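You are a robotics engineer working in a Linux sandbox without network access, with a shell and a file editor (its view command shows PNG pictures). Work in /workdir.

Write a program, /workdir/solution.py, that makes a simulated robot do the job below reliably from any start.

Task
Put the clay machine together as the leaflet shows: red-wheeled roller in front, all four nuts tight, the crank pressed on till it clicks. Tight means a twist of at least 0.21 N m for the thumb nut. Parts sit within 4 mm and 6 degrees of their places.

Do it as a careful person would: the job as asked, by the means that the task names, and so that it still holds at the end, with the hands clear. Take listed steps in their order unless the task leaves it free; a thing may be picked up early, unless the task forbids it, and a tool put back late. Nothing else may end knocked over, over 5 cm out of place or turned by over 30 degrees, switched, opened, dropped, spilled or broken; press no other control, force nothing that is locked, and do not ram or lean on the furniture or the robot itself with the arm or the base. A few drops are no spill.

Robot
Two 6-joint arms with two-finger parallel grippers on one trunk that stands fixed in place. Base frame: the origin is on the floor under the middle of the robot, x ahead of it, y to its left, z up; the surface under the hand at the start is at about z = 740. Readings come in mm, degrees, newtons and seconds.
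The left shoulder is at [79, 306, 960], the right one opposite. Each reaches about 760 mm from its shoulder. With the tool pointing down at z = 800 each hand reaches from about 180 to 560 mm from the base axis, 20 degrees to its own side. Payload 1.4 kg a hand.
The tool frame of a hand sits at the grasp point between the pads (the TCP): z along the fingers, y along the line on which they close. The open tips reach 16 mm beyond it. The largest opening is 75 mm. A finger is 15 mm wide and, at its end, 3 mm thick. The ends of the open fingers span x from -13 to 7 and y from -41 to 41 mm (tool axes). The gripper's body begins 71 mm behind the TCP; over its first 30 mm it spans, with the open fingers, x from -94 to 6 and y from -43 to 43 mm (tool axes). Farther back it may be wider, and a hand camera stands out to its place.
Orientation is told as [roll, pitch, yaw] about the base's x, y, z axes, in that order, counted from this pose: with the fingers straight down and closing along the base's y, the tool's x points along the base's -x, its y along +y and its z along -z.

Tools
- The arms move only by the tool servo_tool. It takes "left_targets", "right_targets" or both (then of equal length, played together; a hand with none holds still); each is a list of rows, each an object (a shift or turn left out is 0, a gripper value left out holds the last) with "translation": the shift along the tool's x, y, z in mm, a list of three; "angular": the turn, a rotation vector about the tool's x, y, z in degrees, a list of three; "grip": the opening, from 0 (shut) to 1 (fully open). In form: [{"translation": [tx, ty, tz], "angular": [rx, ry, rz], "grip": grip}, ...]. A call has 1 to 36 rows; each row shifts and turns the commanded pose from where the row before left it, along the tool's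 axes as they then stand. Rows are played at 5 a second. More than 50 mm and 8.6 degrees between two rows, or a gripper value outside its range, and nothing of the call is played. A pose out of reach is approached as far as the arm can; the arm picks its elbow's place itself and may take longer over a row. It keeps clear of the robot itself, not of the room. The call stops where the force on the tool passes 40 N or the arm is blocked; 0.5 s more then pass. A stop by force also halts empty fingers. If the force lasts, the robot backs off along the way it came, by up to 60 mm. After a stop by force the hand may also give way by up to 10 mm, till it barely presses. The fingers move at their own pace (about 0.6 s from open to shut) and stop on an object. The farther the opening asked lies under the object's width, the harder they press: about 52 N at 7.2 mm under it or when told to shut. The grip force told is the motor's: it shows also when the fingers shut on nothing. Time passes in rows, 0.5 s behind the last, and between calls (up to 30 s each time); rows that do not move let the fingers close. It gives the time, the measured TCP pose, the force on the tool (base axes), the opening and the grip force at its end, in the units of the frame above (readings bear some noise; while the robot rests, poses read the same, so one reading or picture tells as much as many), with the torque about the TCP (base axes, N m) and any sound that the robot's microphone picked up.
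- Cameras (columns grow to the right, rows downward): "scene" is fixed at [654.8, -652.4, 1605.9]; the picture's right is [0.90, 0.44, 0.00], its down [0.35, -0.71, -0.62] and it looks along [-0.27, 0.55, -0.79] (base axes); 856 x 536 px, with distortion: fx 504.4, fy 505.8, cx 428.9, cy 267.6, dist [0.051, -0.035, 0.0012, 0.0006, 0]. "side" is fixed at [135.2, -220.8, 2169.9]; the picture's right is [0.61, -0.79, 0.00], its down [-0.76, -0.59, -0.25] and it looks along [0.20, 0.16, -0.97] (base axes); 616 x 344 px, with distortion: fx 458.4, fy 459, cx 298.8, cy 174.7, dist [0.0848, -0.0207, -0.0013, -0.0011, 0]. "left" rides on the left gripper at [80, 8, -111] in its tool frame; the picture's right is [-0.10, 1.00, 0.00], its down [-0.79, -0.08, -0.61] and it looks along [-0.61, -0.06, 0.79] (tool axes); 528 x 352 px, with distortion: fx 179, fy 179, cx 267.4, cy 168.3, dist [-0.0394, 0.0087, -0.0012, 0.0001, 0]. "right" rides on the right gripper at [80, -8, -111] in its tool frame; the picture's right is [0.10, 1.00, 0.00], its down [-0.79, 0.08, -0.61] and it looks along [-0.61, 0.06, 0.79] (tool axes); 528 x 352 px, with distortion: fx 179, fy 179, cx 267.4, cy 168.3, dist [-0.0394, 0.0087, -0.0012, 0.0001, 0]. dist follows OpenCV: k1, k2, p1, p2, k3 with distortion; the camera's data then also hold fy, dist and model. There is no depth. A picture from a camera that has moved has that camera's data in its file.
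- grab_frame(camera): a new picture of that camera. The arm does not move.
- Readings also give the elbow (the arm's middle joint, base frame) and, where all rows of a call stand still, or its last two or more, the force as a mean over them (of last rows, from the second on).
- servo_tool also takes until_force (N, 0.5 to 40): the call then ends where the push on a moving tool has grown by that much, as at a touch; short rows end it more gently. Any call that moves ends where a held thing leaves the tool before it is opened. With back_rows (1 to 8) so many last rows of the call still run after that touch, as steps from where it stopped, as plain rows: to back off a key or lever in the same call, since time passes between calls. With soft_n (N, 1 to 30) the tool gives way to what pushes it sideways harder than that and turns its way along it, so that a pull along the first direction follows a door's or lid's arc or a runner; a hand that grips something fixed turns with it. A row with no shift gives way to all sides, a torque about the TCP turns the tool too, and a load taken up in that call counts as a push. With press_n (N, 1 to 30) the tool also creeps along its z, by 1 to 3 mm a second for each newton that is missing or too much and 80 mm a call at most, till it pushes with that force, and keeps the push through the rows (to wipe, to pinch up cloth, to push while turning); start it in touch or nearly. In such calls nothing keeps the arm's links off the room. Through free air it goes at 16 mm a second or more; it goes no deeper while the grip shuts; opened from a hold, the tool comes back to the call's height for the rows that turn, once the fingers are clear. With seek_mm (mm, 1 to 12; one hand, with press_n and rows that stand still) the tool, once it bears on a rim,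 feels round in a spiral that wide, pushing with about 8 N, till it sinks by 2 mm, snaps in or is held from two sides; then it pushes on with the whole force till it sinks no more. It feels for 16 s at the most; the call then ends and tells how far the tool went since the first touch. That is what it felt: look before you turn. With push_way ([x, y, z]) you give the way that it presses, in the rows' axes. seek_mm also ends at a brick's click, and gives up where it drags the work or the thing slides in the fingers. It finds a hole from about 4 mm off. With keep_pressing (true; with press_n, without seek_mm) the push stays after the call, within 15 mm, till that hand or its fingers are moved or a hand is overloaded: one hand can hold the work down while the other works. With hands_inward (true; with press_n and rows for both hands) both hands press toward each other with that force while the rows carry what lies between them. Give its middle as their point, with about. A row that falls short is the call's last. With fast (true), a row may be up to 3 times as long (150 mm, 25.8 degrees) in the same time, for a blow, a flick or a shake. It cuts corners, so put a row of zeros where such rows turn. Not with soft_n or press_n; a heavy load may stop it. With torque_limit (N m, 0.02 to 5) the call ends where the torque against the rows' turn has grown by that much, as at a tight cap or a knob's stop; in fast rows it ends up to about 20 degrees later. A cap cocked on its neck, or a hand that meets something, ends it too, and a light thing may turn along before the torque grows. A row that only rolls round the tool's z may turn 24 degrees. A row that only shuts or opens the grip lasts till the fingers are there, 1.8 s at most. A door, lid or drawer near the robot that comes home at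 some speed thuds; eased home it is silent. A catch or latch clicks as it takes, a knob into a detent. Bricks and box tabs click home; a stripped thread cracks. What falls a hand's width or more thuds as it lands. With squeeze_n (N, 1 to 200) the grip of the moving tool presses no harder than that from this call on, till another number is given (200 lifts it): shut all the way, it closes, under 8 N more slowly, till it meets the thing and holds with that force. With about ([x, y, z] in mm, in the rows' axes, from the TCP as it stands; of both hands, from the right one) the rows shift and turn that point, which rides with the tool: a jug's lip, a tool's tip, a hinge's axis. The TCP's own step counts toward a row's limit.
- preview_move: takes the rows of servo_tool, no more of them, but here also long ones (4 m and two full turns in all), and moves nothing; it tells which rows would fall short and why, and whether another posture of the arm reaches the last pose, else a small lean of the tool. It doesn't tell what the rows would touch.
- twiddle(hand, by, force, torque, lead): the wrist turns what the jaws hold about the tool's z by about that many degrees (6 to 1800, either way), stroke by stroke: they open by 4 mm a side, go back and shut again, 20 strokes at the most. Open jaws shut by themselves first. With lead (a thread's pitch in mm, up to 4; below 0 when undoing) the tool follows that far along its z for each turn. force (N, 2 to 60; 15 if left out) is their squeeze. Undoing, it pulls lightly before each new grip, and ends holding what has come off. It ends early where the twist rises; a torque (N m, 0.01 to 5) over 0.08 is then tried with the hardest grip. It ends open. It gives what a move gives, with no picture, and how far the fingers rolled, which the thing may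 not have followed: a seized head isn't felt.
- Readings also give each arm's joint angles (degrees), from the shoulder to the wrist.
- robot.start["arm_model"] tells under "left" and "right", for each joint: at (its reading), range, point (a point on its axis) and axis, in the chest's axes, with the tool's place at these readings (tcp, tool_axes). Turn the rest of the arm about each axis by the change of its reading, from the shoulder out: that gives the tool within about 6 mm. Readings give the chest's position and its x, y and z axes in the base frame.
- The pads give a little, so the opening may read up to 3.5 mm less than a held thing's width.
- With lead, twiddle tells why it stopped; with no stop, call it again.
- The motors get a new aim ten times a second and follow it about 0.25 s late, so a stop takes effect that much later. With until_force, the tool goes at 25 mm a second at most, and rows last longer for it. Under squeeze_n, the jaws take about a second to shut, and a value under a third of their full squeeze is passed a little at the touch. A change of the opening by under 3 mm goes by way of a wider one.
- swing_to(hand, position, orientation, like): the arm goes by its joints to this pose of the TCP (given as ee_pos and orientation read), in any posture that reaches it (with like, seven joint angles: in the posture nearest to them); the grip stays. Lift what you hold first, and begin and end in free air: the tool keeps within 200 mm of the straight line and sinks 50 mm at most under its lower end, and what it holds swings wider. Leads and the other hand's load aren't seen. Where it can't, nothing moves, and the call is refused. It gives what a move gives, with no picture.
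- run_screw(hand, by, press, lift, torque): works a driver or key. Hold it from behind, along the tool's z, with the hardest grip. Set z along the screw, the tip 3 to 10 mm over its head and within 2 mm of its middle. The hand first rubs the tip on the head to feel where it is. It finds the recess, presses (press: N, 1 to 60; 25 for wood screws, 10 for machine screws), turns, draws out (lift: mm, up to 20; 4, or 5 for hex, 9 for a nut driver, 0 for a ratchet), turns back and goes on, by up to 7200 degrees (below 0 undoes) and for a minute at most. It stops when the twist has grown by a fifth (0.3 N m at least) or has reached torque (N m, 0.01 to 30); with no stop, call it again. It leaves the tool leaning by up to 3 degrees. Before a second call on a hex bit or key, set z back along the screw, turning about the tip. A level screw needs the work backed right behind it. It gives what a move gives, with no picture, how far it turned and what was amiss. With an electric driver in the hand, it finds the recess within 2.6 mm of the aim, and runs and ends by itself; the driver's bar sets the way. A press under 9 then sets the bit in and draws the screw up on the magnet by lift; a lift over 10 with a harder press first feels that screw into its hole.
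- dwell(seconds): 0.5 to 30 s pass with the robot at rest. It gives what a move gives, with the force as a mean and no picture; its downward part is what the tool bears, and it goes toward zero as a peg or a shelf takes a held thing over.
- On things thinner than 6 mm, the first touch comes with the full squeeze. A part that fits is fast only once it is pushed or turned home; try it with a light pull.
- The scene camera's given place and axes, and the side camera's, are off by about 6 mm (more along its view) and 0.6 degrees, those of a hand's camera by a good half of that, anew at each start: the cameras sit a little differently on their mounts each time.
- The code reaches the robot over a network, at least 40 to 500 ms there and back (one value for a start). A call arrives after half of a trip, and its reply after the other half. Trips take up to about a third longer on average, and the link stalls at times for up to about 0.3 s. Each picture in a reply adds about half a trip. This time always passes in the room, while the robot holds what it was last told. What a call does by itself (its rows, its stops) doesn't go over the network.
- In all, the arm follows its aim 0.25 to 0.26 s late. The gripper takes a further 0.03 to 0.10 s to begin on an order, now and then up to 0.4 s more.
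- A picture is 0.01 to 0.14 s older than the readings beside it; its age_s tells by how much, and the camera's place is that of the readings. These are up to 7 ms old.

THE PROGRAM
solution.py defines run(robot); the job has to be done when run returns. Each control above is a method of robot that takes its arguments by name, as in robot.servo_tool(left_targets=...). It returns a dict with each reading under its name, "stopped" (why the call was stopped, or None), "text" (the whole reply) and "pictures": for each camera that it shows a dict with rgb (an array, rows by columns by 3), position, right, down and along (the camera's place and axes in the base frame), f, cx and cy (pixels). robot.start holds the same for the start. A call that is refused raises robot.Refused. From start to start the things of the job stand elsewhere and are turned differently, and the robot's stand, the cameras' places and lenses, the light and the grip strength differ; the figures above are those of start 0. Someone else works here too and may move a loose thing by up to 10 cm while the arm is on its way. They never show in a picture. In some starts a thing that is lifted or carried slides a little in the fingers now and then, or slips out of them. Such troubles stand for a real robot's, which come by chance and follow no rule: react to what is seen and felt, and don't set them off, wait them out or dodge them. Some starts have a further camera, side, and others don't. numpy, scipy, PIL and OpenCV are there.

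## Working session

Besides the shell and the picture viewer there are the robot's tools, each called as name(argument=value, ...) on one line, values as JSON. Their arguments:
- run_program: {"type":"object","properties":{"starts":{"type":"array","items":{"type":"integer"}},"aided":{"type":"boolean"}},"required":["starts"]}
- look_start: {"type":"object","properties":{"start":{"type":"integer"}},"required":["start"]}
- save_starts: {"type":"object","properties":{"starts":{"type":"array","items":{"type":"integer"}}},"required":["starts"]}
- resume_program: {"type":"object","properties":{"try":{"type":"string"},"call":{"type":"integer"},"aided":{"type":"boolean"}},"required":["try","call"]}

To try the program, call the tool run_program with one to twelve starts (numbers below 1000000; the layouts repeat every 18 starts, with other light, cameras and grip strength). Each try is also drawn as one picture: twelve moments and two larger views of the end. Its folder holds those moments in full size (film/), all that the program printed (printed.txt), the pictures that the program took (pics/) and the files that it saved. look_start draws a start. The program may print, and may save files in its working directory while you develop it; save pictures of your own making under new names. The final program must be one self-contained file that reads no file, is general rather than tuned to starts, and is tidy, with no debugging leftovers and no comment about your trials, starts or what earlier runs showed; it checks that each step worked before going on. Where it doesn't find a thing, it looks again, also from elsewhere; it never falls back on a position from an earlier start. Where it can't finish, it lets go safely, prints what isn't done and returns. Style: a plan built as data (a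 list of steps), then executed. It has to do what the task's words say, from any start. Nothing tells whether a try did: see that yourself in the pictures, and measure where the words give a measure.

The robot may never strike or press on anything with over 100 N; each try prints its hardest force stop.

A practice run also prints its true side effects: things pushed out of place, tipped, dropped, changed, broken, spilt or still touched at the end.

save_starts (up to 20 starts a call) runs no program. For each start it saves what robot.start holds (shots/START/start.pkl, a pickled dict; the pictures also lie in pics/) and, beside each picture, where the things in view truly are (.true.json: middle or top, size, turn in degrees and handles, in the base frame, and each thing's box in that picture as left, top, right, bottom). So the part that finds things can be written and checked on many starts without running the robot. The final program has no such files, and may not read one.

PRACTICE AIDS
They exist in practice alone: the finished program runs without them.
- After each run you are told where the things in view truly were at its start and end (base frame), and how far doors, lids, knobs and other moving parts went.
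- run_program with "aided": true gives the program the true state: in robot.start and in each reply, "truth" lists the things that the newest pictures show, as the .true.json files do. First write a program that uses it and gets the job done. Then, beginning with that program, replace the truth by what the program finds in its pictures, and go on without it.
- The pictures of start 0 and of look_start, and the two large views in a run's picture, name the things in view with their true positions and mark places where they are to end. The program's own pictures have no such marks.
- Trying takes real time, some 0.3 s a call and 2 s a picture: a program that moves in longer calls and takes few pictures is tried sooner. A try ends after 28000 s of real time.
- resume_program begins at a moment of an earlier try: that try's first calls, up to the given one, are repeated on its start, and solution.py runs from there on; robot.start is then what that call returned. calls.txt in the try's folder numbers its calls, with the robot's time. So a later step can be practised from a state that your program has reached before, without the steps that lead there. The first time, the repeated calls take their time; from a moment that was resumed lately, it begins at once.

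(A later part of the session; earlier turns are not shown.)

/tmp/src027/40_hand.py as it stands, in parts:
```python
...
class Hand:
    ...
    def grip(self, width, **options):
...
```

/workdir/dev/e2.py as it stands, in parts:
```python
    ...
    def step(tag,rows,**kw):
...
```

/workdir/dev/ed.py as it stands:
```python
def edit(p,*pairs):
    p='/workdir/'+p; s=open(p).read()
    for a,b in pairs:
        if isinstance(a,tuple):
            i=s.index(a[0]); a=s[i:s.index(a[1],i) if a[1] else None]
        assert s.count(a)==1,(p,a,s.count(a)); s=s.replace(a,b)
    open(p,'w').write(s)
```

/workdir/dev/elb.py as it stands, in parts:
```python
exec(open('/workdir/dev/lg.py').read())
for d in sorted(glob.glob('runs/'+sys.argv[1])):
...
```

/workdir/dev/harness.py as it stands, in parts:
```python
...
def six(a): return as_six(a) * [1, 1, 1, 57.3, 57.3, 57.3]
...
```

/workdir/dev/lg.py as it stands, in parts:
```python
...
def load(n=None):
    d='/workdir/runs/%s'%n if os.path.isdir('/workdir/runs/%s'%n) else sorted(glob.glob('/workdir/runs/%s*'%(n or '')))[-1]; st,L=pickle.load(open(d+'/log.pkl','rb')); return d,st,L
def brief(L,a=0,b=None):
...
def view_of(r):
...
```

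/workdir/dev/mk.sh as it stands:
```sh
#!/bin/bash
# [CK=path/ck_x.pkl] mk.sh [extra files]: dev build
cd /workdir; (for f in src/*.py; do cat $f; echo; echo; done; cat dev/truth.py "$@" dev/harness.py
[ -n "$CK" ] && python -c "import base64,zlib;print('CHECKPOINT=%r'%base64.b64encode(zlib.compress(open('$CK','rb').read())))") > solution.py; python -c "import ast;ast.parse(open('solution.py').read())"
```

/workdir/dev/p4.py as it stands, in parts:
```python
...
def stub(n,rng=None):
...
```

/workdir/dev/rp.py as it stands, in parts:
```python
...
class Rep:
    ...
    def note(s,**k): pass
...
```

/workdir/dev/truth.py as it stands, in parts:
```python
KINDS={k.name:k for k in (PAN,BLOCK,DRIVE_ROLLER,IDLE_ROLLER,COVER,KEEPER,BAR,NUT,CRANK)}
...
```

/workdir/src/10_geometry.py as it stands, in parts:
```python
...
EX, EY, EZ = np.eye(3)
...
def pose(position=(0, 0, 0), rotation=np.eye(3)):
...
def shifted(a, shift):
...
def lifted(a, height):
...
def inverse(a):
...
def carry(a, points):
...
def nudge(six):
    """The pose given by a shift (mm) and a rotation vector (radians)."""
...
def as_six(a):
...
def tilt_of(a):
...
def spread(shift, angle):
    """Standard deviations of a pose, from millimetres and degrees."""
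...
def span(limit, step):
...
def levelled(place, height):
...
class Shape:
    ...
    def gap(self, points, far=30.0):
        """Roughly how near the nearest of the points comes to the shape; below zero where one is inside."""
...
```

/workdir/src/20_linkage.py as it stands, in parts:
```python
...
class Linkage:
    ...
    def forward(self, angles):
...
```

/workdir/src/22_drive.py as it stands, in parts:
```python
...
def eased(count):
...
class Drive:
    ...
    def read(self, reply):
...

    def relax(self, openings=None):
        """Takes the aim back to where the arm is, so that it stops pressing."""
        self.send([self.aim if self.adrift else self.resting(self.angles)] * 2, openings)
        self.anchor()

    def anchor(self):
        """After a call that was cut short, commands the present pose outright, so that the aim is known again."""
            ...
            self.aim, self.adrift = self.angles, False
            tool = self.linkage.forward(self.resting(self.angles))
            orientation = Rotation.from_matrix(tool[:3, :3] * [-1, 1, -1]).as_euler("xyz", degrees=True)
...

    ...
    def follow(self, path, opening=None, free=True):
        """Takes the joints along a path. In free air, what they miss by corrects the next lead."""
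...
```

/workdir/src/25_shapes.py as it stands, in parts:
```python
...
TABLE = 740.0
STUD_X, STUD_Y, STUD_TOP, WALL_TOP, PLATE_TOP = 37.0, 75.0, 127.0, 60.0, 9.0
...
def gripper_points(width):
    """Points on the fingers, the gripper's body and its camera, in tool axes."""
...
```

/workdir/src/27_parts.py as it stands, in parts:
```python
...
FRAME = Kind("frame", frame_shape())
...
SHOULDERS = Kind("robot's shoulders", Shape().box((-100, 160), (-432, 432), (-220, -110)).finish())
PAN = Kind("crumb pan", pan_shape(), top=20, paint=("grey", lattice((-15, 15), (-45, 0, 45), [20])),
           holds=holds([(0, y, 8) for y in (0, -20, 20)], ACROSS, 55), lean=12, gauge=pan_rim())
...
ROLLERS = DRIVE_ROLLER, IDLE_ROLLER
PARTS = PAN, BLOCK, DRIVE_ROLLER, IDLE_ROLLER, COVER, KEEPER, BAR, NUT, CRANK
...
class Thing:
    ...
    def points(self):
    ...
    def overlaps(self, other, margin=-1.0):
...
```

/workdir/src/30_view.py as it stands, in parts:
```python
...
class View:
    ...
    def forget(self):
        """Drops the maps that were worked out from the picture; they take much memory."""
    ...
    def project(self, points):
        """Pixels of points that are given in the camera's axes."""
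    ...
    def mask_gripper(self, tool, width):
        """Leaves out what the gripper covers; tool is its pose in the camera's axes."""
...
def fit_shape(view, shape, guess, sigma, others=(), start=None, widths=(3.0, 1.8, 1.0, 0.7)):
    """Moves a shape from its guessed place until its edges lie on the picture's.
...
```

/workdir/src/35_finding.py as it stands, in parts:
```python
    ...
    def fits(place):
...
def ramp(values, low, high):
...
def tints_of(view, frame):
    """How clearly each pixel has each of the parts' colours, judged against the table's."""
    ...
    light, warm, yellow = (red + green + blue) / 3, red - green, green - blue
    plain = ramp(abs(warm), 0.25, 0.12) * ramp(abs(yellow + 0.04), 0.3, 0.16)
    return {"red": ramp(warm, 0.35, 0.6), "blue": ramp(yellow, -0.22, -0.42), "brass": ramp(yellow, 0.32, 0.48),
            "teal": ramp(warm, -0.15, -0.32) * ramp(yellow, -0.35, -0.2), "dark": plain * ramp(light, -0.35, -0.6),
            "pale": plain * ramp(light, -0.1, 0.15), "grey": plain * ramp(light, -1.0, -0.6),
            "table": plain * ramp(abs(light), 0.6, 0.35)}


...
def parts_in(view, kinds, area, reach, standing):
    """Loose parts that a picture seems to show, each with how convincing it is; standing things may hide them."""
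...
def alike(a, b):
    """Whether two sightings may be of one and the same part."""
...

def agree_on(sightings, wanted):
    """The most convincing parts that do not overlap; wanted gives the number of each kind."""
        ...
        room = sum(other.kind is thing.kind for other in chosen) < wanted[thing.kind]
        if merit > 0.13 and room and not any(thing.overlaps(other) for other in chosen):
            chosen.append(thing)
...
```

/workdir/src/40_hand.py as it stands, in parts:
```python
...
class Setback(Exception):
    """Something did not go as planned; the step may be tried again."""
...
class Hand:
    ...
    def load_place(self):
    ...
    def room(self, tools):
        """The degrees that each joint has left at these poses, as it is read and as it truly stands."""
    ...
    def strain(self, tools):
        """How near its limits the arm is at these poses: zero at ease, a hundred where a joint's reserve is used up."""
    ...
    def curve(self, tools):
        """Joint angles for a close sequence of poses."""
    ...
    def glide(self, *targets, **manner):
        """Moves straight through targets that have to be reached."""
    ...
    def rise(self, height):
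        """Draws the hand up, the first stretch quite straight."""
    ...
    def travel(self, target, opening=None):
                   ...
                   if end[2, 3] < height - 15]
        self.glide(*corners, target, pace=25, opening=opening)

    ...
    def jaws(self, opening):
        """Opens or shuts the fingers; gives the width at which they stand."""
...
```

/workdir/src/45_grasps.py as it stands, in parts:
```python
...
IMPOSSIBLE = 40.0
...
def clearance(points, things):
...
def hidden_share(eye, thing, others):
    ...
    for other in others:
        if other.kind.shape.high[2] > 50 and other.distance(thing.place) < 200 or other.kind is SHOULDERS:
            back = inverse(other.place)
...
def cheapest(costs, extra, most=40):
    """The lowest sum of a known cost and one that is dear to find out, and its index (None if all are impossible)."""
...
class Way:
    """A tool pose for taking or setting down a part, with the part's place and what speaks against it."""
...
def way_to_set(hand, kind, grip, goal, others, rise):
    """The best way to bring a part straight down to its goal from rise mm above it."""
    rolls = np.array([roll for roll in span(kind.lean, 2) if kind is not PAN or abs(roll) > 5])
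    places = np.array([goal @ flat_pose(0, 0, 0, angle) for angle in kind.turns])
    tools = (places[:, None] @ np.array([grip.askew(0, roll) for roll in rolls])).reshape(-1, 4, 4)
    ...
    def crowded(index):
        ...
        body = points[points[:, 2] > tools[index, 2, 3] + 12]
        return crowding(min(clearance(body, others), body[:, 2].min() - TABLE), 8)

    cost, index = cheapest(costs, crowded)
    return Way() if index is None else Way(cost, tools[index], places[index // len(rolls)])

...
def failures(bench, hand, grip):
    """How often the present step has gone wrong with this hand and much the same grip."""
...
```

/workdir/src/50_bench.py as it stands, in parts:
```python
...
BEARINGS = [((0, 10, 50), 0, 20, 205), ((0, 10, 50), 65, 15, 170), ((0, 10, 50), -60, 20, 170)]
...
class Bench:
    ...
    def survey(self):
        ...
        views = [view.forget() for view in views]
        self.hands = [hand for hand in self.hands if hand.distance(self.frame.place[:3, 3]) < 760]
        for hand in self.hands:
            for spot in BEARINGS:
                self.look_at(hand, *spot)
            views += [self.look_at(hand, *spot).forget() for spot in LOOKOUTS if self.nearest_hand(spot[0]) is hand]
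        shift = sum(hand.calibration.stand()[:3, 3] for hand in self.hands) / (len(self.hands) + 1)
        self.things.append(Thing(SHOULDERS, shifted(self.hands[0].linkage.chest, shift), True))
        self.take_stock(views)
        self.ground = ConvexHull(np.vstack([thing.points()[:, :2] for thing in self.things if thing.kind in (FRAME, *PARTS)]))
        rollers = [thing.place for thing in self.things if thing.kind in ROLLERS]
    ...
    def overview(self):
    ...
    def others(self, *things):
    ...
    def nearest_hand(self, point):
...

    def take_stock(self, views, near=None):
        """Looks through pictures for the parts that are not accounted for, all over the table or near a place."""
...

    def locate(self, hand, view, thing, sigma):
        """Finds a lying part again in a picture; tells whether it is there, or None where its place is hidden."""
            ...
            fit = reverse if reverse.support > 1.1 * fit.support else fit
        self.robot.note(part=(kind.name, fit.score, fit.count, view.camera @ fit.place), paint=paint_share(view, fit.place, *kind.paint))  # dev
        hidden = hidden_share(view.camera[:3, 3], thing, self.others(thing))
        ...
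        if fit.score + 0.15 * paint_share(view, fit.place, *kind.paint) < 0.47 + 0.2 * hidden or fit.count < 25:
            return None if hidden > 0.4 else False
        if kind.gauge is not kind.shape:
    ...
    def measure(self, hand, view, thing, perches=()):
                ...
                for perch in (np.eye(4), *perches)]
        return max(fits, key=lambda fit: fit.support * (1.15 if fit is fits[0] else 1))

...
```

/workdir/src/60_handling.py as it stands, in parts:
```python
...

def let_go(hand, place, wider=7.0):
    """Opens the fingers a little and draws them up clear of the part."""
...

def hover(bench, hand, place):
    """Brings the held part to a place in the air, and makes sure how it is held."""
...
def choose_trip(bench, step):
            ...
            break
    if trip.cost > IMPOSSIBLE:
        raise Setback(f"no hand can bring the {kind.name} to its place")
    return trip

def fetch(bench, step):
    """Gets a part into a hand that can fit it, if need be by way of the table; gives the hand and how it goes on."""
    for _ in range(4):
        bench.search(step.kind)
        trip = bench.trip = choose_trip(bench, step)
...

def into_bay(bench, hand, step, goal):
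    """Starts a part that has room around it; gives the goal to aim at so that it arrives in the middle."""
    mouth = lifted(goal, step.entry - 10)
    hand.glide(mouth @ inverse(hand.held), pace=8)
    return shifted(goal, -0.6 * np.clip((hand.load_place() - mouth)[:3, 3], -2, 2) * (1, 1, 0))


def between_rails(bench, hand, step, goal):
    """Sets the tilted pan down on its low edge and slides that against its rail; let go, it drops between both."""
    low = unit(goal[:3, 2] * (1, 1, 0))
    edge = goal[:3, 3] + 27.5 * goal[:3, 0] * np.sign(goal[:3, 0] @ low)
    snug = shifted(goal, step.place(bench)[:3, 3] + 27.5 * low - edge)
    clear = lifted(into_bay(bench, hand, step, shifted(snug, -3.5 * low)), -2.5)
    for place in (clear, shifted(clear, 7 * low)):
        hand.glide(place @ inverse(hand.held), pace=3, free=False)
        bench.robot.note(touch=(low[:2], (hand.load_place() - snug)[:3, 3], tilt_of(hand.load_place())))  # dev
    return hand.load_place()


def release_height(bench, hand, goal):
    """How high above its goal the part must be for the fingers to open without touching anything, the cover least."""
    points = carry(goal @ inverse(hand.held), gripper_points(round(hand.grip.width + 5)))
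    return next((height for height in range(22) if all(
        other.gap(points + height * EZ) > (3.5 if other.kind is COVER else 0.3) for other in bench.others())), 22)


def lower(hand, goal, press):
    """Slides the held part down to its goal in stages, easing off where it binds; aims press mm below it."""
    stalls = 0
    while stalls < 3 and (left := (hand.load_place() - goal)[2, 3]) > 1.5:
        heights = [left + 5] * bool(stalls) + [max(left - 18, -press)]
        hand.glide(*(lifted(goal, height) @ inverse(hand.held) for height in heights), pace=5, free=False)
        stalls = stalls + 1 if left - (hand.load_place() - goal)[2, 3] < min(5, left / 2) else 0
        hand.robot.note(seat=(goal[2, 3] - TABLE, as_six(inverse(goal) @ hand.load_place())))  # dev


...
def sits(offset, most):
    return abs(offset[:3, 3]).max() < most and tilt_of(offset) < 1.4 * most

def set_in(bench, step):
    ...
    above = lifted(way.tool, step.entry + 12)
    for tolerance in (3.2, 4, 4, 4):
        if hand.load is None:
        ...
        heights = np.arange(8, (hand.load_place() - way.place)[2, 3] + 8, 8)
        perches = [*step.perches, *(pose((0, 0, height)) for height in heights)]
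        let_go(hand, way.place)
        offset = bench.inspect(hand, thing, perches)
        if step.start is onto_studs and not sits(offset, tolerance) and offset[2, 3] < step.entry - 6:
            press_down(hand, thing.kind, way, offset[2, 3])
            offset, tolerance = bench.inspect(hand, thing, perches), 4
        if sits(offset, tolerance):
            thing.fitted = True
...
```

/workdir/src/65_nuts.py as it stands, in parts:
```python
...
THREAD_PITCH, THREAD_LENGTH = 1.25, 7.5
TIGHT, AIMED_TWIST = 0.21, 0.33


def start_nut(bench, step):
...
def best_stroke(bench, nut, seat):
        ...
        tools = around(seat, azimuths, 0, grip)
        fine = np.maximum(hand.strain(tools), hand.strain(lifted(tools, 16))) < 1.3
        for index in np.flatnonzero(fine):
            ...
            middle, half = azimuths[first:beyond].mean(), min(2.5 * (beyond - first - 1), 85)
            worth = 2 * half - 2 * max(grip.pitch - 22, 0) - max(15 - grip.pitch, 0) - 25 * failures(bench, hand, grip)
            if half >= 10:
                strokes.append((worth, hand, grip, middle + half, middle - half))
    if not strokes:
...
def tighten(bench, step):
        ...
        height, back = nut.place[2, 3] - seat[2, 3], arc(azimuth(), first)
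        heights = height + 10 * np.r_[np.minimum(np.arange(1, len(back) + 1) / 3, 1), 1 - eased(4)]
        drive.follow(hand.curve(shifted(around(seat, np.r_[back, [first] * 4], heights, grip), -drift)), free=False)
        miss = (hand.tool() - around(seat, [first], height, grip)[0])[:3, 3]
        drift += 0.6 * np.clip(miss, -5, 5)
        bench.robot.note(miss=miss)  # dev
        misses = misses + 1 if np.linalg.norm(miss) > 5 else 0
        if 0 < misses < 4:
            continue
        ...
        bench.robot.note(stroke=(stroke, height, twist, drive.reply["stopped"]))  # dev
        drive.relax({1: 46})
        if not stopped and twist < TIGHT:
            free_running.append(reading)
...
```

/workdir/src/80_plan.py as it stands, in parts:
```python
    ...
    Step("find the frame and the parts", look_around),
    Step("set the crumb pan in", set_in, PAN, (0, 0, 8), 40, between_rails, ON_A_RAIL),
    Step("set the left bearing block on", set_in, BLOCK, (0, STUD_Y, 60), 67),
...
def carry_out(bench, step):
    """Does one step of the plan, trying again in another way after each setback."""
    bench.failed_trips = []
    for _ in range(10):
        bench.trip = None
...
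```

```bash
cd /workdir; cp -r src /tmp/src_029; python - <<'E'
exec(open('/workdir/dev/ed.py').read())
edit('src/22_drive.py',
(('    def anchor(self):','            tool = self.linkage.forward(self.resting'),
'''    def anchor(self, anyway=False):
        """Commands the present pose outright, so that the aim is known again.

        That is needed after a call that was cut short, and now and then anyway, since the sum of many rows creeps.
        """
        if self.adrift or anyway:
            self.aim, self.adrift = self.angles if self.adrift else self.aim, False
'''))
edit('src/40_hand.py',
('''        self.glide(*corners, target, pace=25, opening=opening)''','''        self.drive.anchor(anyway=True)
        self.glide(*corners, target, pace=25, opening=opening)'''))
edit('src/65_nuts.py',
('''hand.strain(lifted(tools, 16))) < 1.3''','''hand.strain(lifted(tools, LIFT))) < 1.3'''),
('''TIGHT, AIMED_TWIST = 0.21, 0.33
''','''TIGHT, AIMED_TWIST = 0.21, 0.33
LIFT = 18    # how high the open fingers go back over the nut
'''),
('''            worth = 2 * half - 2 * max(grip.pitch - 22, 0) - max(15 - grip.pitch, 0) - 25 * failures(bench, hand, grip)
''','''            stretch = max(20 - hand.room(tools[first:beyond])[:, 2].min(), 0)
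            worth = 2 * half - 2 * max(grip.pitch - 22, 0) - max(15 - grip.pitch, 0) - 5 * stretch
'''),
('''strokes.append((worth, hand''','''strokes.append((worth - 25 * failures(bench, hand, grip), hand'''),
('''        heights = height + 10 * np.r_[np.minimum(np.arange(1, len(back) + 1) / 3, 1), 1 - eased(4)]
        drive.follow(hand.curve(shifted(around(seat, np.r_[back, [first] * 4], heights, grip), -drift)), free=False)
''','''        heights = height + LIFT * np.r_[np.minimum(np.arange(1, len(back) + 1) / 3, 1), 1 - eased(5)]
        drive.follow(hand.curve(shifted(around(seat, np.r_[back, [first] * 5], heights, grip), -drift)), free=False)
'''),
('''        misses = misses + 1 if np.linalg.norm(miss) > 5 else 0
''','''        misses = misses + 1 if np.linalg.norm(miss - EZ) > 5 else 0
'''),
('''        drive.relax({1: 46})
''','''        drive.relax({1: 46}, anyway=True)
'''))
edit('src/22_drive.py',
('def relax(self, openings=None):','def relax(self, openings=None, anyway=False):'),
('''* 2, openings)
        self.anchor()''','''* 2, openings)
        self.anchor(anyway)'''))
# finding
edit('src/35_finding.py',
('''    plain = ramp(abs(warm)''','''    body = carry(inverse(view.camera) @ frame, FRAME.shape.points[FRAME.shape.points[:, 2] < WALL_TOP + 1])
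    unexplained = cv2.fillConvexPoly(np.ones_like(light), cv2.convexHull(view.project(body).astype(np.int32)), 0.4)
    plain = ramp(abs(warm)'''),
('''            "teal": ramp(warm, -0.15, -0.32) * ramp(yellow, -0.35, -0.2), "dark": plain * ramp(light, -0.35, -0.6),
            "pale": plain * ramp(light, -0.1, 0.15), "grey": plain * ramp(light, -1.0, -0.6),
            "table": plain * ramp(abs(light), 0.6, 0.35)}''',
'''            "teal": ramp(warm, -0.15, -0.32) * ramp(yellow, -0.35, -0.2) * unexplained,
            "dark": plain * ramp(light, -0.35, -0.6), "pale": plain * ramp(light, -0.1, 0.15),
            "grey": plain * ramp(light, -1.0, -0.6), "table": plain * ramp(abs(light), 0.6, 0.35)}'''),
('def agree_on(sightings, wanted):','def agree_on(sightings, wanted, least):'),
('if merit > 0.13 and room','if merit > least and room'))
edit('src/45_grasps.py',
('''        if other.kind.shape.high[2] > 50 and other.distance(thing.place) < 200 or other.kind is SHOULDERS:''',
'''        tall = other.place[2, 3] + other.kind.shape.high[2] > TABLE + 50
        if tall and other.distance(thing.place) < 200 or other.kind is SHOULDERS:'''),
('''    rolls = np.array([roll for roll in span(kind.lean, 2) if kind is not PAN or abs(roll) > 5])
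''','''    rolls = span(kind.lean, 2)
'''),
('''body[:, 2].min() - TABLE), 8)

    cost, index = cheapest(costs, crowded)
    return Way() if index is None else Way(cost, tools[index], places[index // len(rolls)])''',
'''body[:, 2].min() - TABLE), 14 if kind is PAN else 8)

    cost, index = cheapest(costs, crowded)
    return Way() if index is None else Way(cost, tools[index], places[index // len(rolls)])'''))
edit('src/50_bench.py',
('''        self.hands = [hand for hand in self.hands if hand.distance(self.frame.place[:3, 3]) < 760]
        for hand in self.hands:
            for spot in BEARINGS:
                self.look_at(hand, *spot)
            views += [self.look_at(hand, *spot).forget() for spot in LOOKOUTS if self.nearest_hand(spot[0]) is hand]
''','''        self.hands = [hand for hand in self.hands if hand.distance(self.frame.place[:3, 3]) < 760]
        for hand in self.hands:
            spots = BEARINGS + [spot for spot in LOOKOUTS if self.nearest_hand(spot[0]) is hand]
            views += [self.look_at(hand, *spot).forget() for spot in spots]
'''),
('''        self.take_stock(views)
        self.ground''','''        self.search(PARTS, views)
        self.ground'''),
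(('    def take_stock(self','    def locate('),
'''    def sightings(self, view, near=None):
        """What a picture seems to show of the parts that are not accounted for, all over the table or near a place."""
        area, reach = (self.frame.place @ pose((-20, 0, 0)), (290, 540)) if near is None else (levelled(near, TABLE), (130, 130))
        view.tints = tints_of(view, self.frame.place)
        found = list(parts_in(view, self.missing(), area, reach, self.others()))
        view.forget()
        return [(merit * 0.7 ** sum(alike(thing, phantom) for phantom in self.phantoms), thing) for merit, thing in found]

    def take_stock(self, sightings, least=0.3):
        """Accounts for missing parts by the sightings that are convincing enough."""
        wanted, known = self.missing(), [thing for thing in self.others() if thing.kind in PARTS]
        fresh = [(merit, thing) for merit, thing in sightings
                 if thing.kind in wanted and not any(thing.overlaps(other, -3) for other in known)]
        for thing in agree_on(fresh, wanted, least):
            thing.place = self.lying(thing.kind, thing.place)
            self.things.append(thing)
        self.robot.note(stock=[(t.kind.name, t.place, t.merit) for t in self.things if t.kind in wanted and not t.fitted])  # dev

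    def lose(self, thing, view):
        """Gives up the belief in a thing's place, and looks in a picture whether it lies nearby."""
        self.things.remove(thing)
        self.phantoms.append(thing)
        self.take_stock(self.sightings(view, thing.place))

    def further_views(self):
        """Pictures that are taken as they are needed: of where a part was lost, then of the whole table."""
        self.make_way()
        yield from self.overview().values()
        lost = [(carry(inverse(self.frame.place), thing.place[:3, 3]) * (1, 1, 0), 0, 0, 215) for thing in self.phantoms[-1:]]
        for swing, (point, _, pitch, distance) in product((0, 40), lost + LOOKOUTS):
            yield self.look_at(self.nearest_hand(point), point, swing, pitch, distance)

    def search(self, kinds, views=()):
        """Looks from one place after another until all parts of these kinds are found; faint sightings count last."""
        sightings, further = [found for view in views for found in self.sightings(view)], self.further_views()
        self.take_stock(sightings)
        while any(kind in kinds for kind in self.missing()):
            view = next(further, None)
            if view is None:
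                return self.take_stock(sightings, 0.13)
            sightings += self.sightings(view)
            self.take_stock(sightings)

    def look_afresh(self):
        """Forgets where the loose parts were thought to lie, and finds them all anew."""
        self.things = [thing for thing in self.things if thing.fitted]
        self.search(PARTS, list(islice(self.further_views(), len(self.fixed) + len(LOOKOUTS))))

'''),
('''        self.robot.note(part=(kind.name, fit.score, fit.count, view.camera @ fit.place), paint''',
'''        size = (kind.shape.high - kind.shape.low)[:2]
        if size.max() > 80 and fit.count:
            steps = np.outer(span(size.max() / 2, 6), np.eye(3)[size.argmax()])
            slid = max((fit_shape(view, kind.shape, fit.place @ pose(step), spread(3, 1), screens) for step in steps),
                       key=lambda fit: fit.support)
            self.robot.note(slid=(fit.support, slid.support, as_six(inverse(fit.place) @ slid.place)))  # dev
            fit = slid if slid.support > 1.15 * fit.support and slid.score > fit.score else fit
        self.robot.note(part=(kind.name, fit.score, fit.count, view.camera @ fit.place), paint'''),
('''            return None if hidden > 0.4 else False''','''            return None if hidden > 0.4 or fit.count < 25 else False'''),
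('''        return max(fits, key=lambda fit: fit.support * (1.15 if fit is fits[0] else 1))''',
'''        favour = 0.9 if thing.kind is PAN else 1.15
        return max(fits, key=lambda fit: fit.support * (favour if fit is fits[0] else 1))'''))
edit('src/60_handling.py',
(('def let_go(','def hover('),
'''def release(hand, place, wider=7.0):
    """Stops pressing, and opens the fingers a little."""
    thing, hand.load, hand.drive.weight = hand.load, None, 0.0
    thing.place = place
    hand.drive.relax()
    hand.jaws(hand.drive.width + wider)


def let_go(hand, place, wider=7.0):
    release(hand, place, wider)
    hand.rise(70)


'''),
('''    if trip.cost > IMPOSSIBLE:
''','''    if trip.cost > IMPOSSIBLE:
        bench.look_afresh()
'''),
('bench.search(step.kind)','bench.search([step.kind])'),
(('def into_bay(','def release_height('),
'''def into_bay(bench, hand, step, goal):
    """Starts a part that has room around it, trying to each side if it lands on a rim; gives the goal to aim at."""
    for side in ((0, 0, 0), (0, 4, 0), (0, -4, 0), (4, 0, 0), (-4, 0, 0)):
        aside = shifted(goal, bench.frame.place[:3, :3] @ side)
        mouth = lifted(aside, step.entry - 14)
        hand.glide(*(place @ inverse(hand.held) for place in (lifted(mouth, 26), mouth)), pace=6, free=False)
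        miss = (hand.load_place() - mouth)[:3, 3]
        bench.robot.note(touch=(np.array(side[:2]), miss, 0))  # dev
        if miss[2] < 7:
            return shifted(aside, -0.6 * np.clip(miss, -2, 2) * (1, 1, 0))
        hover(bench, hand, lifted(goal, step.entry + 20))
    raise Setback(f"the {hand.load.kind.name} does not go in")


def low_side(bench, goal):
    """The direction, across the machine, in which a part that is held at a tilt hangs lower."""
    across = bench.frame.place[:3, 0]
    return across * np.copysign(1, goal[:3, 2] @ across)


def onto_rail(bench, hand, step, goal):
    """The pan's rails leave it next to no play, so it is set down on one of them, to be pushed in from there."""
    return into_bay(bench, hand, step, shifted(goal, 5 * low_side(bench, goal) + 3 * EZ))


def shove(hand, tool, side):
    """Pushes the pan off its rail with the finger on that side, until the other rail stops it."""
    tips = carry(tool, gripper_points(round(hand.drive.width)))[:, 2].min()
    tool = lifted(tool, TABLE + PLATE_TOP + 10 - tips)
    hand.glide(shifted(tool, -17 * side), pace=3, free=False)
    hand.robot.note(touch=(side[:2], (hand.tool() - tool)[:3, 3], 0))  # dev
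    hand.glide(tool, pace=4, free=False)


'''),
('''        let_go(hand, way.place)
        offset''','''        release(hand, way.place, 10 if thing.kind is PAN else 7)
        if thing.kind is PAN:
            shove(hand, way.tool, low_side(bench, goal))
        hand.rise(70)
        offset'''))
edit('src/80_plan.py',
('(0, 0, 8), 40, between_rails','(0, 0, 8), 52, onto_rail'),
('    bench.failed_trips = []\n','    bench.failed_trips, bench.phantoms = [], []\n'))
E
grep -n "take_stock\|agree_on\|between_rails\|bench.search\|\.search(" src/*.py dev/mock.py dev/d3.py dev/p4.py; cat dev/mock.py
```

```text
src/35_finding.py:168:def agree_on(sightings, wanted, least):
src/50_bench.py:28:        self.search(PARTS, views)
src/50_bench.py:143:    def take_stock(self, sightings, least=0.3):
src/50_bench.py:148:        for thing in agree_on(fresh, wanted, least):
src/50_bench.py:157:        self.take_stock(self.sightings(view, thing.place))
src/50_bench.py:170:        self.take_stock(sightings)
src/50_bench.py:174:                return self.take_stock(sightings, 0.13)
src/50_bench.py:176:            self.take_stock(sightings)
src/50_bench.py:181:        self.search(PARTS, list(islice(self.further_views(), len(self.fixed) + len(LOOKOUTS))))
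src/60_handling.py:127:        bench.search([step.kind])
dev/d3.py:23:    t2=time.time(); found=agree_on(S,{k:k.count for k in K})
# dry run of the whole plan on an ideal robot without pictures: python dev/mock.py layout...
exec(open('/workdir/dev/p4.py').read().split("if __name__")[0])
class Fake:
    class Refused(Exception): pass
    def __init__(s,st): s.start=st; s.state=dict(st); s.T={k:read_pose(st,k) for k in('left','right')}; s.rows=0; s.calls=0; s.b=None; s.worst=(99,)
    def reply(s,side,**kw):
        T=s.T[side]; s.calls+=1; s.state.update({side+'_ee_pos':T[:3,3].tolist(),side+'_orientation':Rotation.from_matrix(T[:3,:3]*[-1,1,-1]).as_euler('xyz',degrees=True).tolist(),'stopped':None,'heard':None,side+'_ft_torque':[0,0,.1]}); s.state.update(kw); return dict(s.state)
    def servo_tool(s,left_targets=None,right_targets=None,torque_limit=None):
        side='left' if left_targets else 'right'; rows=left_targets or right_targets; assert len(rows)<=36; b=s.b; h=next(h for h in b.hands if h.side==side)
        if torque_limit and b.trip.thing.place[2,3]<TABLE+111.6: return s.reply(side,stopped='torque',**{side+'_ft_torque':[0,0,-.4]})
        for r in rows:
            s.T[side]=s.T[side]@nudge(np.r_[r['translation'],np.radians(r['angular'])]); s.rows+=1
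            if 'grip' in r: s.state[side+'_width']=r['grip']*75 or (b.trip or h).grip.width
            if CHECK:
                T=h.calibration.tool(h.linkage.solve(s.T[side]),h.drive.slack); P=carry(T,gripper_points(round(s.state[side+'_width'])))
                for o in b.others(b.trip.thing if b.trip else None):
                    g=o.gap(P[P[:,2]>T[2,3]+25])
                    if h.load is not None and not b.robot.tag.startswith('set'): g=min(g,o.gap(carry(T@h.held,h.load.kind.shape.points[::4])))
                    if g<0 and o.kind is not ROLLER_REST: HITS[b.robot.tag,o.kind.name]=min(round(g),HITS.get((b.robot.tag,o.kind.name),0))
        return s.reply(side,heard='snap' if b.robot.tag=='set crank' and len(rows)==5 else None)
    def swing_to(s,hand,position,orientation,like): s.T[hand]=read_pose({hand+'_ee_pos':position,hand+'_orientation':orientation},hand); return s.reply(hand)
class V0: camera=np.eye(4)
Bench.observe=lambda s,h:V0; Bench.locate=lambda *a:True; Bench.check_load=lambda *a:True
Bench.measure=lambda s,h,v,t,p=():Fit(t.place,score=.7,count=100); Bench.overview=lambda s:{}
CHECK=True
os.chdir('/workdir')
for n in map(int,sys.argv[1:]):
    b=stub(n,np.random.default_rng(int(os.environ['S'])+n) if os.environ.get('S') else None); f=Fake(pickle.load(open('shots/%d/start.pkl'%n,'rb'))); b.robot.robot=f; b.robot.Refused=f.Refused; f.b=b; HITS={}; b.trip=None; t0=time.time()
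    b.robot.say=(lambda *a:(print(*a),a[0]=='SETBACK' and traceback.print_exc(-3))) if os.environ.get('V') else lambda *a:None; b.robot.checkpoint=lambda *a:None
    for h in b.hands: h.robot=b.robot; h.parked=np.array([-45,-12,107,69,90,0.]); h.drive.lag*=0; h.drive.leading=(lambda d:lambda path,start:([a for a in path],np.zeros(6)))(h.drive); h.drive.resting=lambda a:a
    _B=Bench; Bench=lambda robot:b; PLAN[0].action=lambda *a:None
    _run(b.robot); Bench=_B
    print(n,'calls',f.calls,'rows',f.rows,'t%.0f'%(time.time()-t0),HITS,flush=True)
```

```bash
cd /workdir; python - <<'E'
exec(open('/workdir/dev/ed.py').read())
edit('src/60_handling.py',
('lifted(aside, step.entry - 14)','lifted(aside, step.entry - 16)'),
('(lifted(mouth, 26), mouth)','(lifted(mouth, 28), mouth)'),
('if miss[2] < 7:','if miss[2] < 9:'),
('''        hover(bench, hand, lifted(goal, step.entry + 20))
    raise''','''        hand.glide(lifted(goal, step.entry + 20) @ inverse(hand.held), free=False)
        bench.check_load(hand, bench.observe(hand))
    raise'''),
('goal) + 3 * EZ))','goal) + 5 * EZ))'),
('perches = [*step.perches, *(pose((0, 0, height)) for height in heights)]','perches = step.perches or [pose((0, 0, height)) for height in heights]'))
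exec(open('/workdir/dev/lg.py').read())
import collections
S=collections.defaultdict(list)
for d in sorted(glob.glob('runs/029*')):
    st,L=pickle.load(open(d+'/log.pkl','rb'))
    for r in L:
        if 'seen' in r and r['part'][1]>.42: o=r['seen']; S[r['part'][0]].append((*abs(o[:3]),tilt_of(nudge(o)),r['part'][1]))
for k,v in S.items():
    A=np.sort(np.array(v),0); print(k,len(A),'x',A[-3:,0].round(1),'y',A[-3:,1].round(1),'z',A[-3:,2].round(1),'tilt',A[-4:,3].round(1),'score',A[:2,4])
E
```

```text
crumb pan 18 x [4.6 4.7 4.7] y [1.3 1.6 1.7] z [5.6 6.2 9.6] tilt [5.2 5.4 5.4 5.7] score [0.47 0.61]
bearing block 27 x [1.3 1.8 1.8] y [1.4 1.4 1.6] z [51.2 51.3 51.3] tilt [0.8 1.  1.1 1.3] score [0.55 0.58]
drive roller 10 x [0.8 0.9 1. ] y [1.2 1.3 1.9] z [1.  1.  1.4] tilt [0.6 0.6 0.8 1.5] score [0.58 0.62]
idle roller 10 x [1.  1.4 1.9] y [1.2 1.5 1.6] z [1.1 1.6 2.3] tilt [0.6 0.8 1.5 1.7] score [0.42 0.55]
drive cover 9 x [0.9 1.2 1.2] y [1.3 1.3 1.4] z [1.1 1.8 1.9] tilt [0.6 0.7 0.8 1. ] score [0.49 0.53]
roller keeper 25 x [0.9 0.9 1.4] y [1.  1.3 1.4] z [23.7 23.7 24.3] tilt [1.  1.2 1.3 1.3] score [0.5  0.51]
tie bar 15 x [0.7 1.  1.3] y [0.8 0.8 0.8] z [2.2 2.7 2.7] tilt [0.8 0.8 1.1 1.5] score [0.55 0.55]
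thumb nut 28 x [0.7 0.8 1. ] y [1.  1.1 1.4] z [0.9 1.1 1.3] tilt [0.9 1.  1.1 1.2] score [0.57 0.64]
```

```bash
cd /workdir; python - <<'E'
exec(open('/workdir/dev/ed.py').read())
edit('src/60_handling.py',
('tilt_of(offset) < 1.4 * most','tilt_of(offset) < 3.5'),
('    for tolerance in (3.2, 4, 4, 4):','    for _ in range(4):'),
('not sits(offset, tolerance) and','not sits(offset, 3) and'),
('offset, tolerance = bench.inspect(hand, thing, perches), 4','offset = bench.inspect(hand, thing, perches)'),
('if sits(offset, tolerance):','if sits(offset, 4):'))
edit('dev/d3.py',('for k in K})','for k in K},.13)'))
E
cat dev/p4.py | head -50; cat > dev/t1.py <<'E'
exec(open('/workdir/dev/rp.py').read())
# lengthwise search test on logged locate pictures
for run in sys.argv[1:]:
    d,st,L=load(run); out=[]; W={}
    for r in L:
        for s in('left','right'):
            if s+'_width' in r: W[s]=r[s+'_width']
        if 'paint' in r and r['part'][2]:
            k=KINDS[r['part'][0]]; size=(k.shape.high-k.shape.low)[:2]
            if size.max()<80: continue
            v=view_of(r); v.mask_gripper(r['mount'],W[r['args']['camera']]); P=inverse(v.camera)@r['part'][3]; t0=time.time()
            fit=fit_shape(v,k.shape,P,spread(1,.3),widths=(1,.7))
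            steps=np.outer(span(size.max()/2,6),np.eye(3)[size.argmax()])
            slid=max((fit_shape(v,k.shape,P@pose(s),spread(3,1)) for s in steps),key=lambda f:f.support)
            if slid.support>1.1*fit.support: print(run[-3:],r['n'],k.name,'%.0f %.2f -> %.0f %.2f'%(fit.support,fit.score,slid.support,slid.score),six(inverse(P)@slid.place).round(1),'t%.1f'%(time.time()-t0))
E
python dev/t1.py 029_start125 029_start119 029_start112 029_start114 029_start122
```

```text
# offline planner test on all layouts
exec(open('/workdir/dev/lg.py').read())
FR=json.load(open('dev/frames.json'))
def stub(n,rng=None):
    st=pickle.load(open('shots/%d/start.pkl'%n,'rb')); T={}
    for f in glob.glob('shots/%d/pics/*.true.json'%n):
        j=json.load(open(f)); j=j if isinstance(j,list) else j['things']
        for t in j: T[t['name'],tuple(t['centre'])]=t
    class R: start=st
    b=Bench.__new__(Bench); b.robot=Recorder(type('R',(),dict(start=st,Refused=None))); b.hands=[]
    for side in('left','right'):
        h=Hand.__new__(Hand); h.side=side; h.drive=Drive(b.robot,side); h.linkage=h.drive.linkage; h.calibration=Calibration(h.linkage,pose((500,0,TABLE))); h.load=None; h.mount=inverse(View(st["pictures"][side]).camera)@read_pose(st,side)
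        if rng is not None: h.calibration.values=h.calibration.USUAL+rng.normal(size=30)*h.calibration.SPREAD*np.r_[[.4]*6,[.7]*24]
        b.hands.append(h)
    f=FR[str(n)] if isinstance(FR,dict) else FR[n]
    F=flat_pose(403,460,TABLE,45) if n==3 else flat_pose(510 if f[0]<535 else 560,round((f[1]+10)/50)*50-10,TABLE)
    b.frame=Thing(FRAME,F,True); 
    cf='/tmp/leaf%d.npy'%n
    if not os.path.exists(cf): np.save(cf,leaflet_in([View(p) for k,p in st['pictures'].items() if k in('scene','side')],F))
    b.things=[b.frame,Thing(LEAFLET,np.load(cf)@pose((-8,0,0)),True)]+true_things(T.values()); b.phantoms=[]; b.failed_trips=[]
    b.hands=[h for h in b.hands if h.distance(F[:3,3])<760]
    b.ground=ConvexHull(np.vstack([t.points()[:,:2] for t in b.things if t.kind is not LEAFLET]))
    R=[t.place for t in b.things if t.kind in ROLLERS]; b.things+=[Thing(SHOULDERS,pose((0,0,960)),True),Thing(ROLLER_REST,flat_pose(*np.mean(R,0)[:2,3],TABLE,yaw_of(R[0])),True)]
    return b
if __name__=='__main__':
  for n in map(int,sys.argv[2:]):
    b=stub(n,np.random.default_rng(int(sys.argv[1])+n) if int(sys.argv[1]) else None); out=[]; t0=time.time()
    for s in PLAN:
        txt=''
        if s.action is tighten:
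            nut=min((t for t in b.things if t.kind is NUT),key=lambda t:t.distance(s.place(b)))
            try: h,g,f,l=best_stroke(b,nut,s.place(b)); f-l<70 and out.append('%s stroke %d'%(s.name[12:-4],f-l))
            except Setback: out.append(s.name+' NOSTROKE')
        if s.kind is None or s.action is tighten: continue
        for k in range(4):
            try: trip=choose_trip(b,s)
            except Setback as e:
                ts=[t for t in b.things if t.kind is s.kind and not t.fitted]; txt+=' FAIL%s'%[tuple(six(t.place)[[0,1,5]].round().astype(int).tolist()) for t in ts]
                if ts: ts[0].place=b.frame.place@pose(s.seat); ts[0].fitted=True
                break
            txt+=' %s%.1f'%(trip.hand.side[0],trip.cost)
            if trip.spot is None: trip.thing.place=b.frame.place@pose(s.seat); trip.thing.fitted=True; break
            trip.thing.place=trip.spot
        if 'FAIL' in txt or k>0 or trip.cost>3: out.append(' '.join(s.name.replace('roller keeper','keeper').replace('bearing ','').split()[2:4])+txt)
    print(n,'t%.0f'%(time.time()-t0),'; '.join(out),flush=True)
125 27 crumb pan 85 0.44 -> 113 0.52 [-1.1 -7.3 -3.5  0.7  1.6 -0.2] t0.6
125 203 tie bar 41 0.53 -> 46 0.67 [  0.  -54.5   0.5   0.4  -0.   -0. ] t0.5
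125 205 tie bar 38 0.44 -> 53 0.65 [ -0.  -48.4  -0.2  -0.4   0.    0. ] t0.6
119 66 bearing block -25 0.07 -> -6 0.16 [-47.    0.3   1.    0.1   0.3  -0. ] t0.4
119 202 tie bar 74 0.68 -> 87 0.70 [ -0.1 -13.4   0.9  -0.4   0.3  -0. ] t0.6
119 204 tie bar 58 0.52 -> 75 0.61 [ 0.1 -5.5 -2.1  0.2  0.1  0.1] t0.7
```

```bash
cd /workdir; sed -i 's/slid.support > 1.15 \* fit.support and slid.score/slid.support > 1.08 * fit.support and slid.score/' src/50_bench.py; sed -i 's/^Bench.observe=lambda s,h:V0;/Bench.look_afresh=lambda s:None; Bench.observe=lambda s,h:V0;/' dev/mock.py; sed -i 's/^def stub(n,rng=None):/Bench.look_afresh=lambda s:None\ndef stub(n,rng=None):/' dev/p4.py; (python dev/p4.py 7 0 2 3 4 5 > /tmp/a.txt 2>&1 &  python dev/p4.py 7 6 9 11 13 17 > /tmp/b.txt 2>&1; wait); cat /tmp/a.txt /tmp/b.txt | cut -c1-330
```

```text
0 t54 drive cover l4.9; left keeper l5.3; right keeper r5.8; rear tie r4.7; front right l3.8 r0.0
2 t77 right keeper r4.6 r0.0
3 t32 front right l3.3
4 t56 crank on r4.0
5 t50 crumb pan r3.2; right block l3.5; drive cover l4.2; right keeper l3.0; rear tie r4.9
6 t51 right block l4.5 r0.0; right keeper r3.2; crank on r3.2
9 t87 right block l3.5 r0.0; drive cover l4.8 r1.1; left keeper r4.0; right keeper r9.9 r0.0
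11 t81 rear tie r3.7 l0.4
13 t51 right block l5.8 r0.8; right keeper r5.1
17 t65 right keeper l4.2 r0.0; rear tie r3.8; rear right l3.9 r0.2
```

```bash
cd /workdir; (python dev/mock.py 5 > /tmp/a.txt 2>&1 &  python dev/mock.py 3 > /tmp/b.txt 2>&1; wait); cat /tmp/a.txt /tmp/b.txt | cut -c1-330; cat dev/slips.py | head -30; grep -l . runs/029_start119/*.txt; cat runs/029_start119/printed.txt | tail -5
```

```text
The clay machine is put together.
5 calls 635 rows 6349 t81 {}
The clay machine is put together.
3 calls 535 rows 5656 t64 {}
exec(open('/workdir/dev/lg.py').read())
for d in sorted(glob.glob('runs/'+sys.argv[1])):
    if not os.path.exists(d+'/log.pkl'): continue
    st,L=pickle.load(open(d+'/log.pkl','rb')); ev=[]
    for i,r in enumerate(L):
        if r.get('stopped') and 'left the tool' in r['stopped']:
            h='left' if 'left_targets' in r['args'] else 'right'
            T0={(t['name'],tuple(t['centre'])) for t in L[i-1].get('truth',[])}
            ch=[(t['name'],t['centre'],t['tilt']) for t in r.get('truth',[]) if (t['name'],tuple(t['centre'])) not in T0]
            lifts=sum(1 for q in L[:i+1] if 'miss' in q and q['tag'].startswith('take'))
            ev.append((r['n'],r['tag'],r['stopped'][:18],'z',L[i-1].get(h+'_ee_pos',[0,0,0])[2],r[h+'_ee_pos'][2],'t',r['time_s'],r.get('heard'),ch))
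    print(d,len(L),'slid',[(r['n'],r['load'][0][-5:],np.round(r['load'][4][:3]).tolist()) for r in L if 'load' in r and len(r['load'])>5 and r['load'][5] is True and np.linalg.norm(r['load'][4][:3])>3.5])
    for e in ev: print('    ',*e)
runs/029_start119/calls.txt
runs/029_start119/printed.txt
runs/029_start119/said.txt
set the right bearing block on: the bearing block is not where it was
The clay machine is put together.
```

```bash
cd /workdir; cat > dev/p6.py <<'E'
# planner test with moved targets: python dev/p6.py seed layouts
exec(open('/workdir/dev/p4.py').read().split("if __name__")[0])
rng=np.random.default_rng(int(sys.argv[1]))
for n in map(int,sys.argv[2:]):
    b=stub(n,rng); out=[]; t0=time.time(); N=0
    for s in PLAN:
        if s.kind is None or s.action is tighten: continue
        ts=[t for t in b.things if t.kind is s.kind and not t.fitted]; t=ts[rng.integers(len(ts))]; home=t.place
        rest=[o for o in ts if o is not t]
        if s.kind not in ROLLERS:
          for _ in range(50):
            a=rng.uniform(0,6.28); t.place=shifted(home,rng.uniform(55,100)*np.array([np.cos(a),np.sin(a),0]))
            if min(clearance(t.points(),b.others(t)),min(t.gap(o.points()) for o in b.others(t)))>8: break
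          moved_to=t.place; N+=1
          for o in rest: o.fitted=True
          txt=''
          for k in range(3):
            try: trip=choose_trip(b,s)
            except Setback: txt+=' FAIL'; break
            txt+=' %s%.0f'%(trip.hand.side[0],trip.cost)
            if trip.spot is None: break
            t.place=trip.spot
          for o in rest: o.fitted=False
          t.place=moved_to
          if 'FAIL' in txt or trip.cost>12:
              o=min(b.others(t),key=lambda o:o.gap(t.points()))
              out.append('%s%s %s r%.0f near %s %.0f'%(s.kind.name,txt,six(moved_to)[[0,1,5]].round(),min(h.distance(moved_to[:3,3]) for h in b.hands),o.kind.name,o.gap(t.points())))
        t.place=s.place(b); t.fitted=True
    print(n,N,'t%.0f'%(time.time()-t0),'; '.join(out),flush=True)
E
(timeout 560 python dev/p6.py 1 0 2 3 4 5 1 7 > /tmp/a.txt 2>&1 &  timeout 560 python dev/p6.py 2 6 9 11 13 17 8 10 > /tmp/b.txt 2>&1; wait); cat /tmp/a.txt /tmp/b.txt | cut -c1-400
```

```text
0 13 t35 
2 13 t27 
3 13 t17 
4 13 t40 
5 13 t127 
1 13 t50 
7 13 t28 
6 13 t35 
9 13 t39 
11 13 t27 
13 13 t98 
17 13 t26 
8 13 t35 
10 13 t33 
```

```bash
cd /workdir; python dev/slips.py '02[5-9]*' 2>&1 | cut -c1-300
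```

```text
runs/025_start0 174 slid []
runs/025_start13 187 slid []
runs/025_start16 206 slid []
runs/025_start5 124 slid []
runs/026_start0 355 slid [(119, 'eeper', [6.0, -0.0, 2.0]), (171, 'crank', [-6.0, 0.0, 19.0]), (212, 'e bar', [-0.0, -1.0, 6.0]), (230, 'b nut', [-0.0, 0.0, 4.0]), (245, 'b nut', [2.0, 0.0, -12.0])]
     158 take crank stopped in row 9 ( z 758.8 805.8 t 508.0 None [('crank', [592.0, -338.0, 750.0], 90)]
     267 lay stopped in row 15  z 0 777.7 t 808.7 None [('thumb nut', [459.0, 90.0, 748.0], 0)]
runs/026_start13 319 slid [(148, 'crank', [-6.0, 0.0, 19.0])]
runs/026_start16 283 slid [(120, 'eeper', [-5.0, -0.0, -1.0]), (166, 'crank', [-2.0, 0.0, 14.0])]
runs/026_start3 239 slid [(65, 'oller', [-0.0, -1.0, -4.0]), (122, 'crank', [-3.0, -0.0, 12.0])]
runs/026_start5 330 slid [(114, 'eeper', [1.0, 0.0, -4.0]), (132, 'eeper', [-1.0, -0.0, -4.0]), (202, 'crank', [-9.0, 0.0, 13.0])]
runs/026_start9 171 slid [(124, 'oller', [-0.0, -1.0, -6.0])]
runs/027_start1 664 slid []
runs/027_start10 272 slid [(38, 'b pan', [-0.0, 8.0, -4.0])]
runs/027_start12 657 slid []
runs/027_start14 182 slid [(62, 'b pan', [1.0, 3.0, 4.0])]
runs/027_start16 616 slid []
runs/027_start17 795 slid [(212, 'eeper', [1.0, 0.0, 4.0])]
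runs/027_start2 676 slid []
     514 take thumb nut stopped in row 8 ( z 764.9 815.1 t 1458.7 None [('thumb nut', [505.0, 281.0, 748.0], 0)]
runs/027_start3 264 slid [(28, 'b pan', [0.0, -5.0, -4.0])]
runs/027_start5 199 slid [(61, 'b pan', [-0.0, -5.0, 0.0])]
runs/027_start6 215 slid []
runs/027_start9 281 slid [(35, 'b pan', [1.0, 3.0, 2.0])]
runs/028_start10 656 slid [(230, 'e bar', [-0.0, 7.0, -2.0])]
runs/028_start3 736 slid [(122, 'oller', [-0.0, -2.0, -4.0])]
runs/029_start108 743 slid []
runs/029_start109 760 slid [(35, 'b pan', [-0.0, -0.0, -4.0])]
runs/029_start112 742 slid []
runs/029_start113 88 slid [(66, 'b pan', [-0.0, -4.0, -2.0])]
runs/029_start114 354 slid []
     147 set drive cover stopped in row 9 ( z 891.3 1017.0 t 450.3 None [('drive roller', [496.0, -115.0, 812.0], 90), ('drive cover', [480.0, 41.0, 766.0], 80), ('leaflet', [812.0, -6.0, 873.0], 0)]
runs/029_start116 75 slid [(36, 'b pan', [0.0, 1.0, -3.0]), (50, 'b pan', [-1.0, -3.0, -2.0]), (64, 'b pan', [-1.0, -3.0, -8.0])]
runs/029_start117 278 slid [(72, 'block', [0.0, -0.0, -4.0])]
runs/029_start119 637 slid [(53, 'block', [-0.0, 0.0, -4.0]), (187, 'eeper', [-5.0, -0.0, 2.0]), (209, 'e bar', [0.0, -6.0, -2.0]), (619, 'crank', [1.0, 0.0, -7.0])]
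runs/029_start120 737 slid []
runs/029_start121 688 slid []
runs/029_start122 733 slid [(35, 'b pan', [-0.0, 1.0, 4.0])]
runs/029_start125 257 slid []
```

```bash
cd /workdir
dev/mk.sh dev/x9.py
```

```text
(no output)
```

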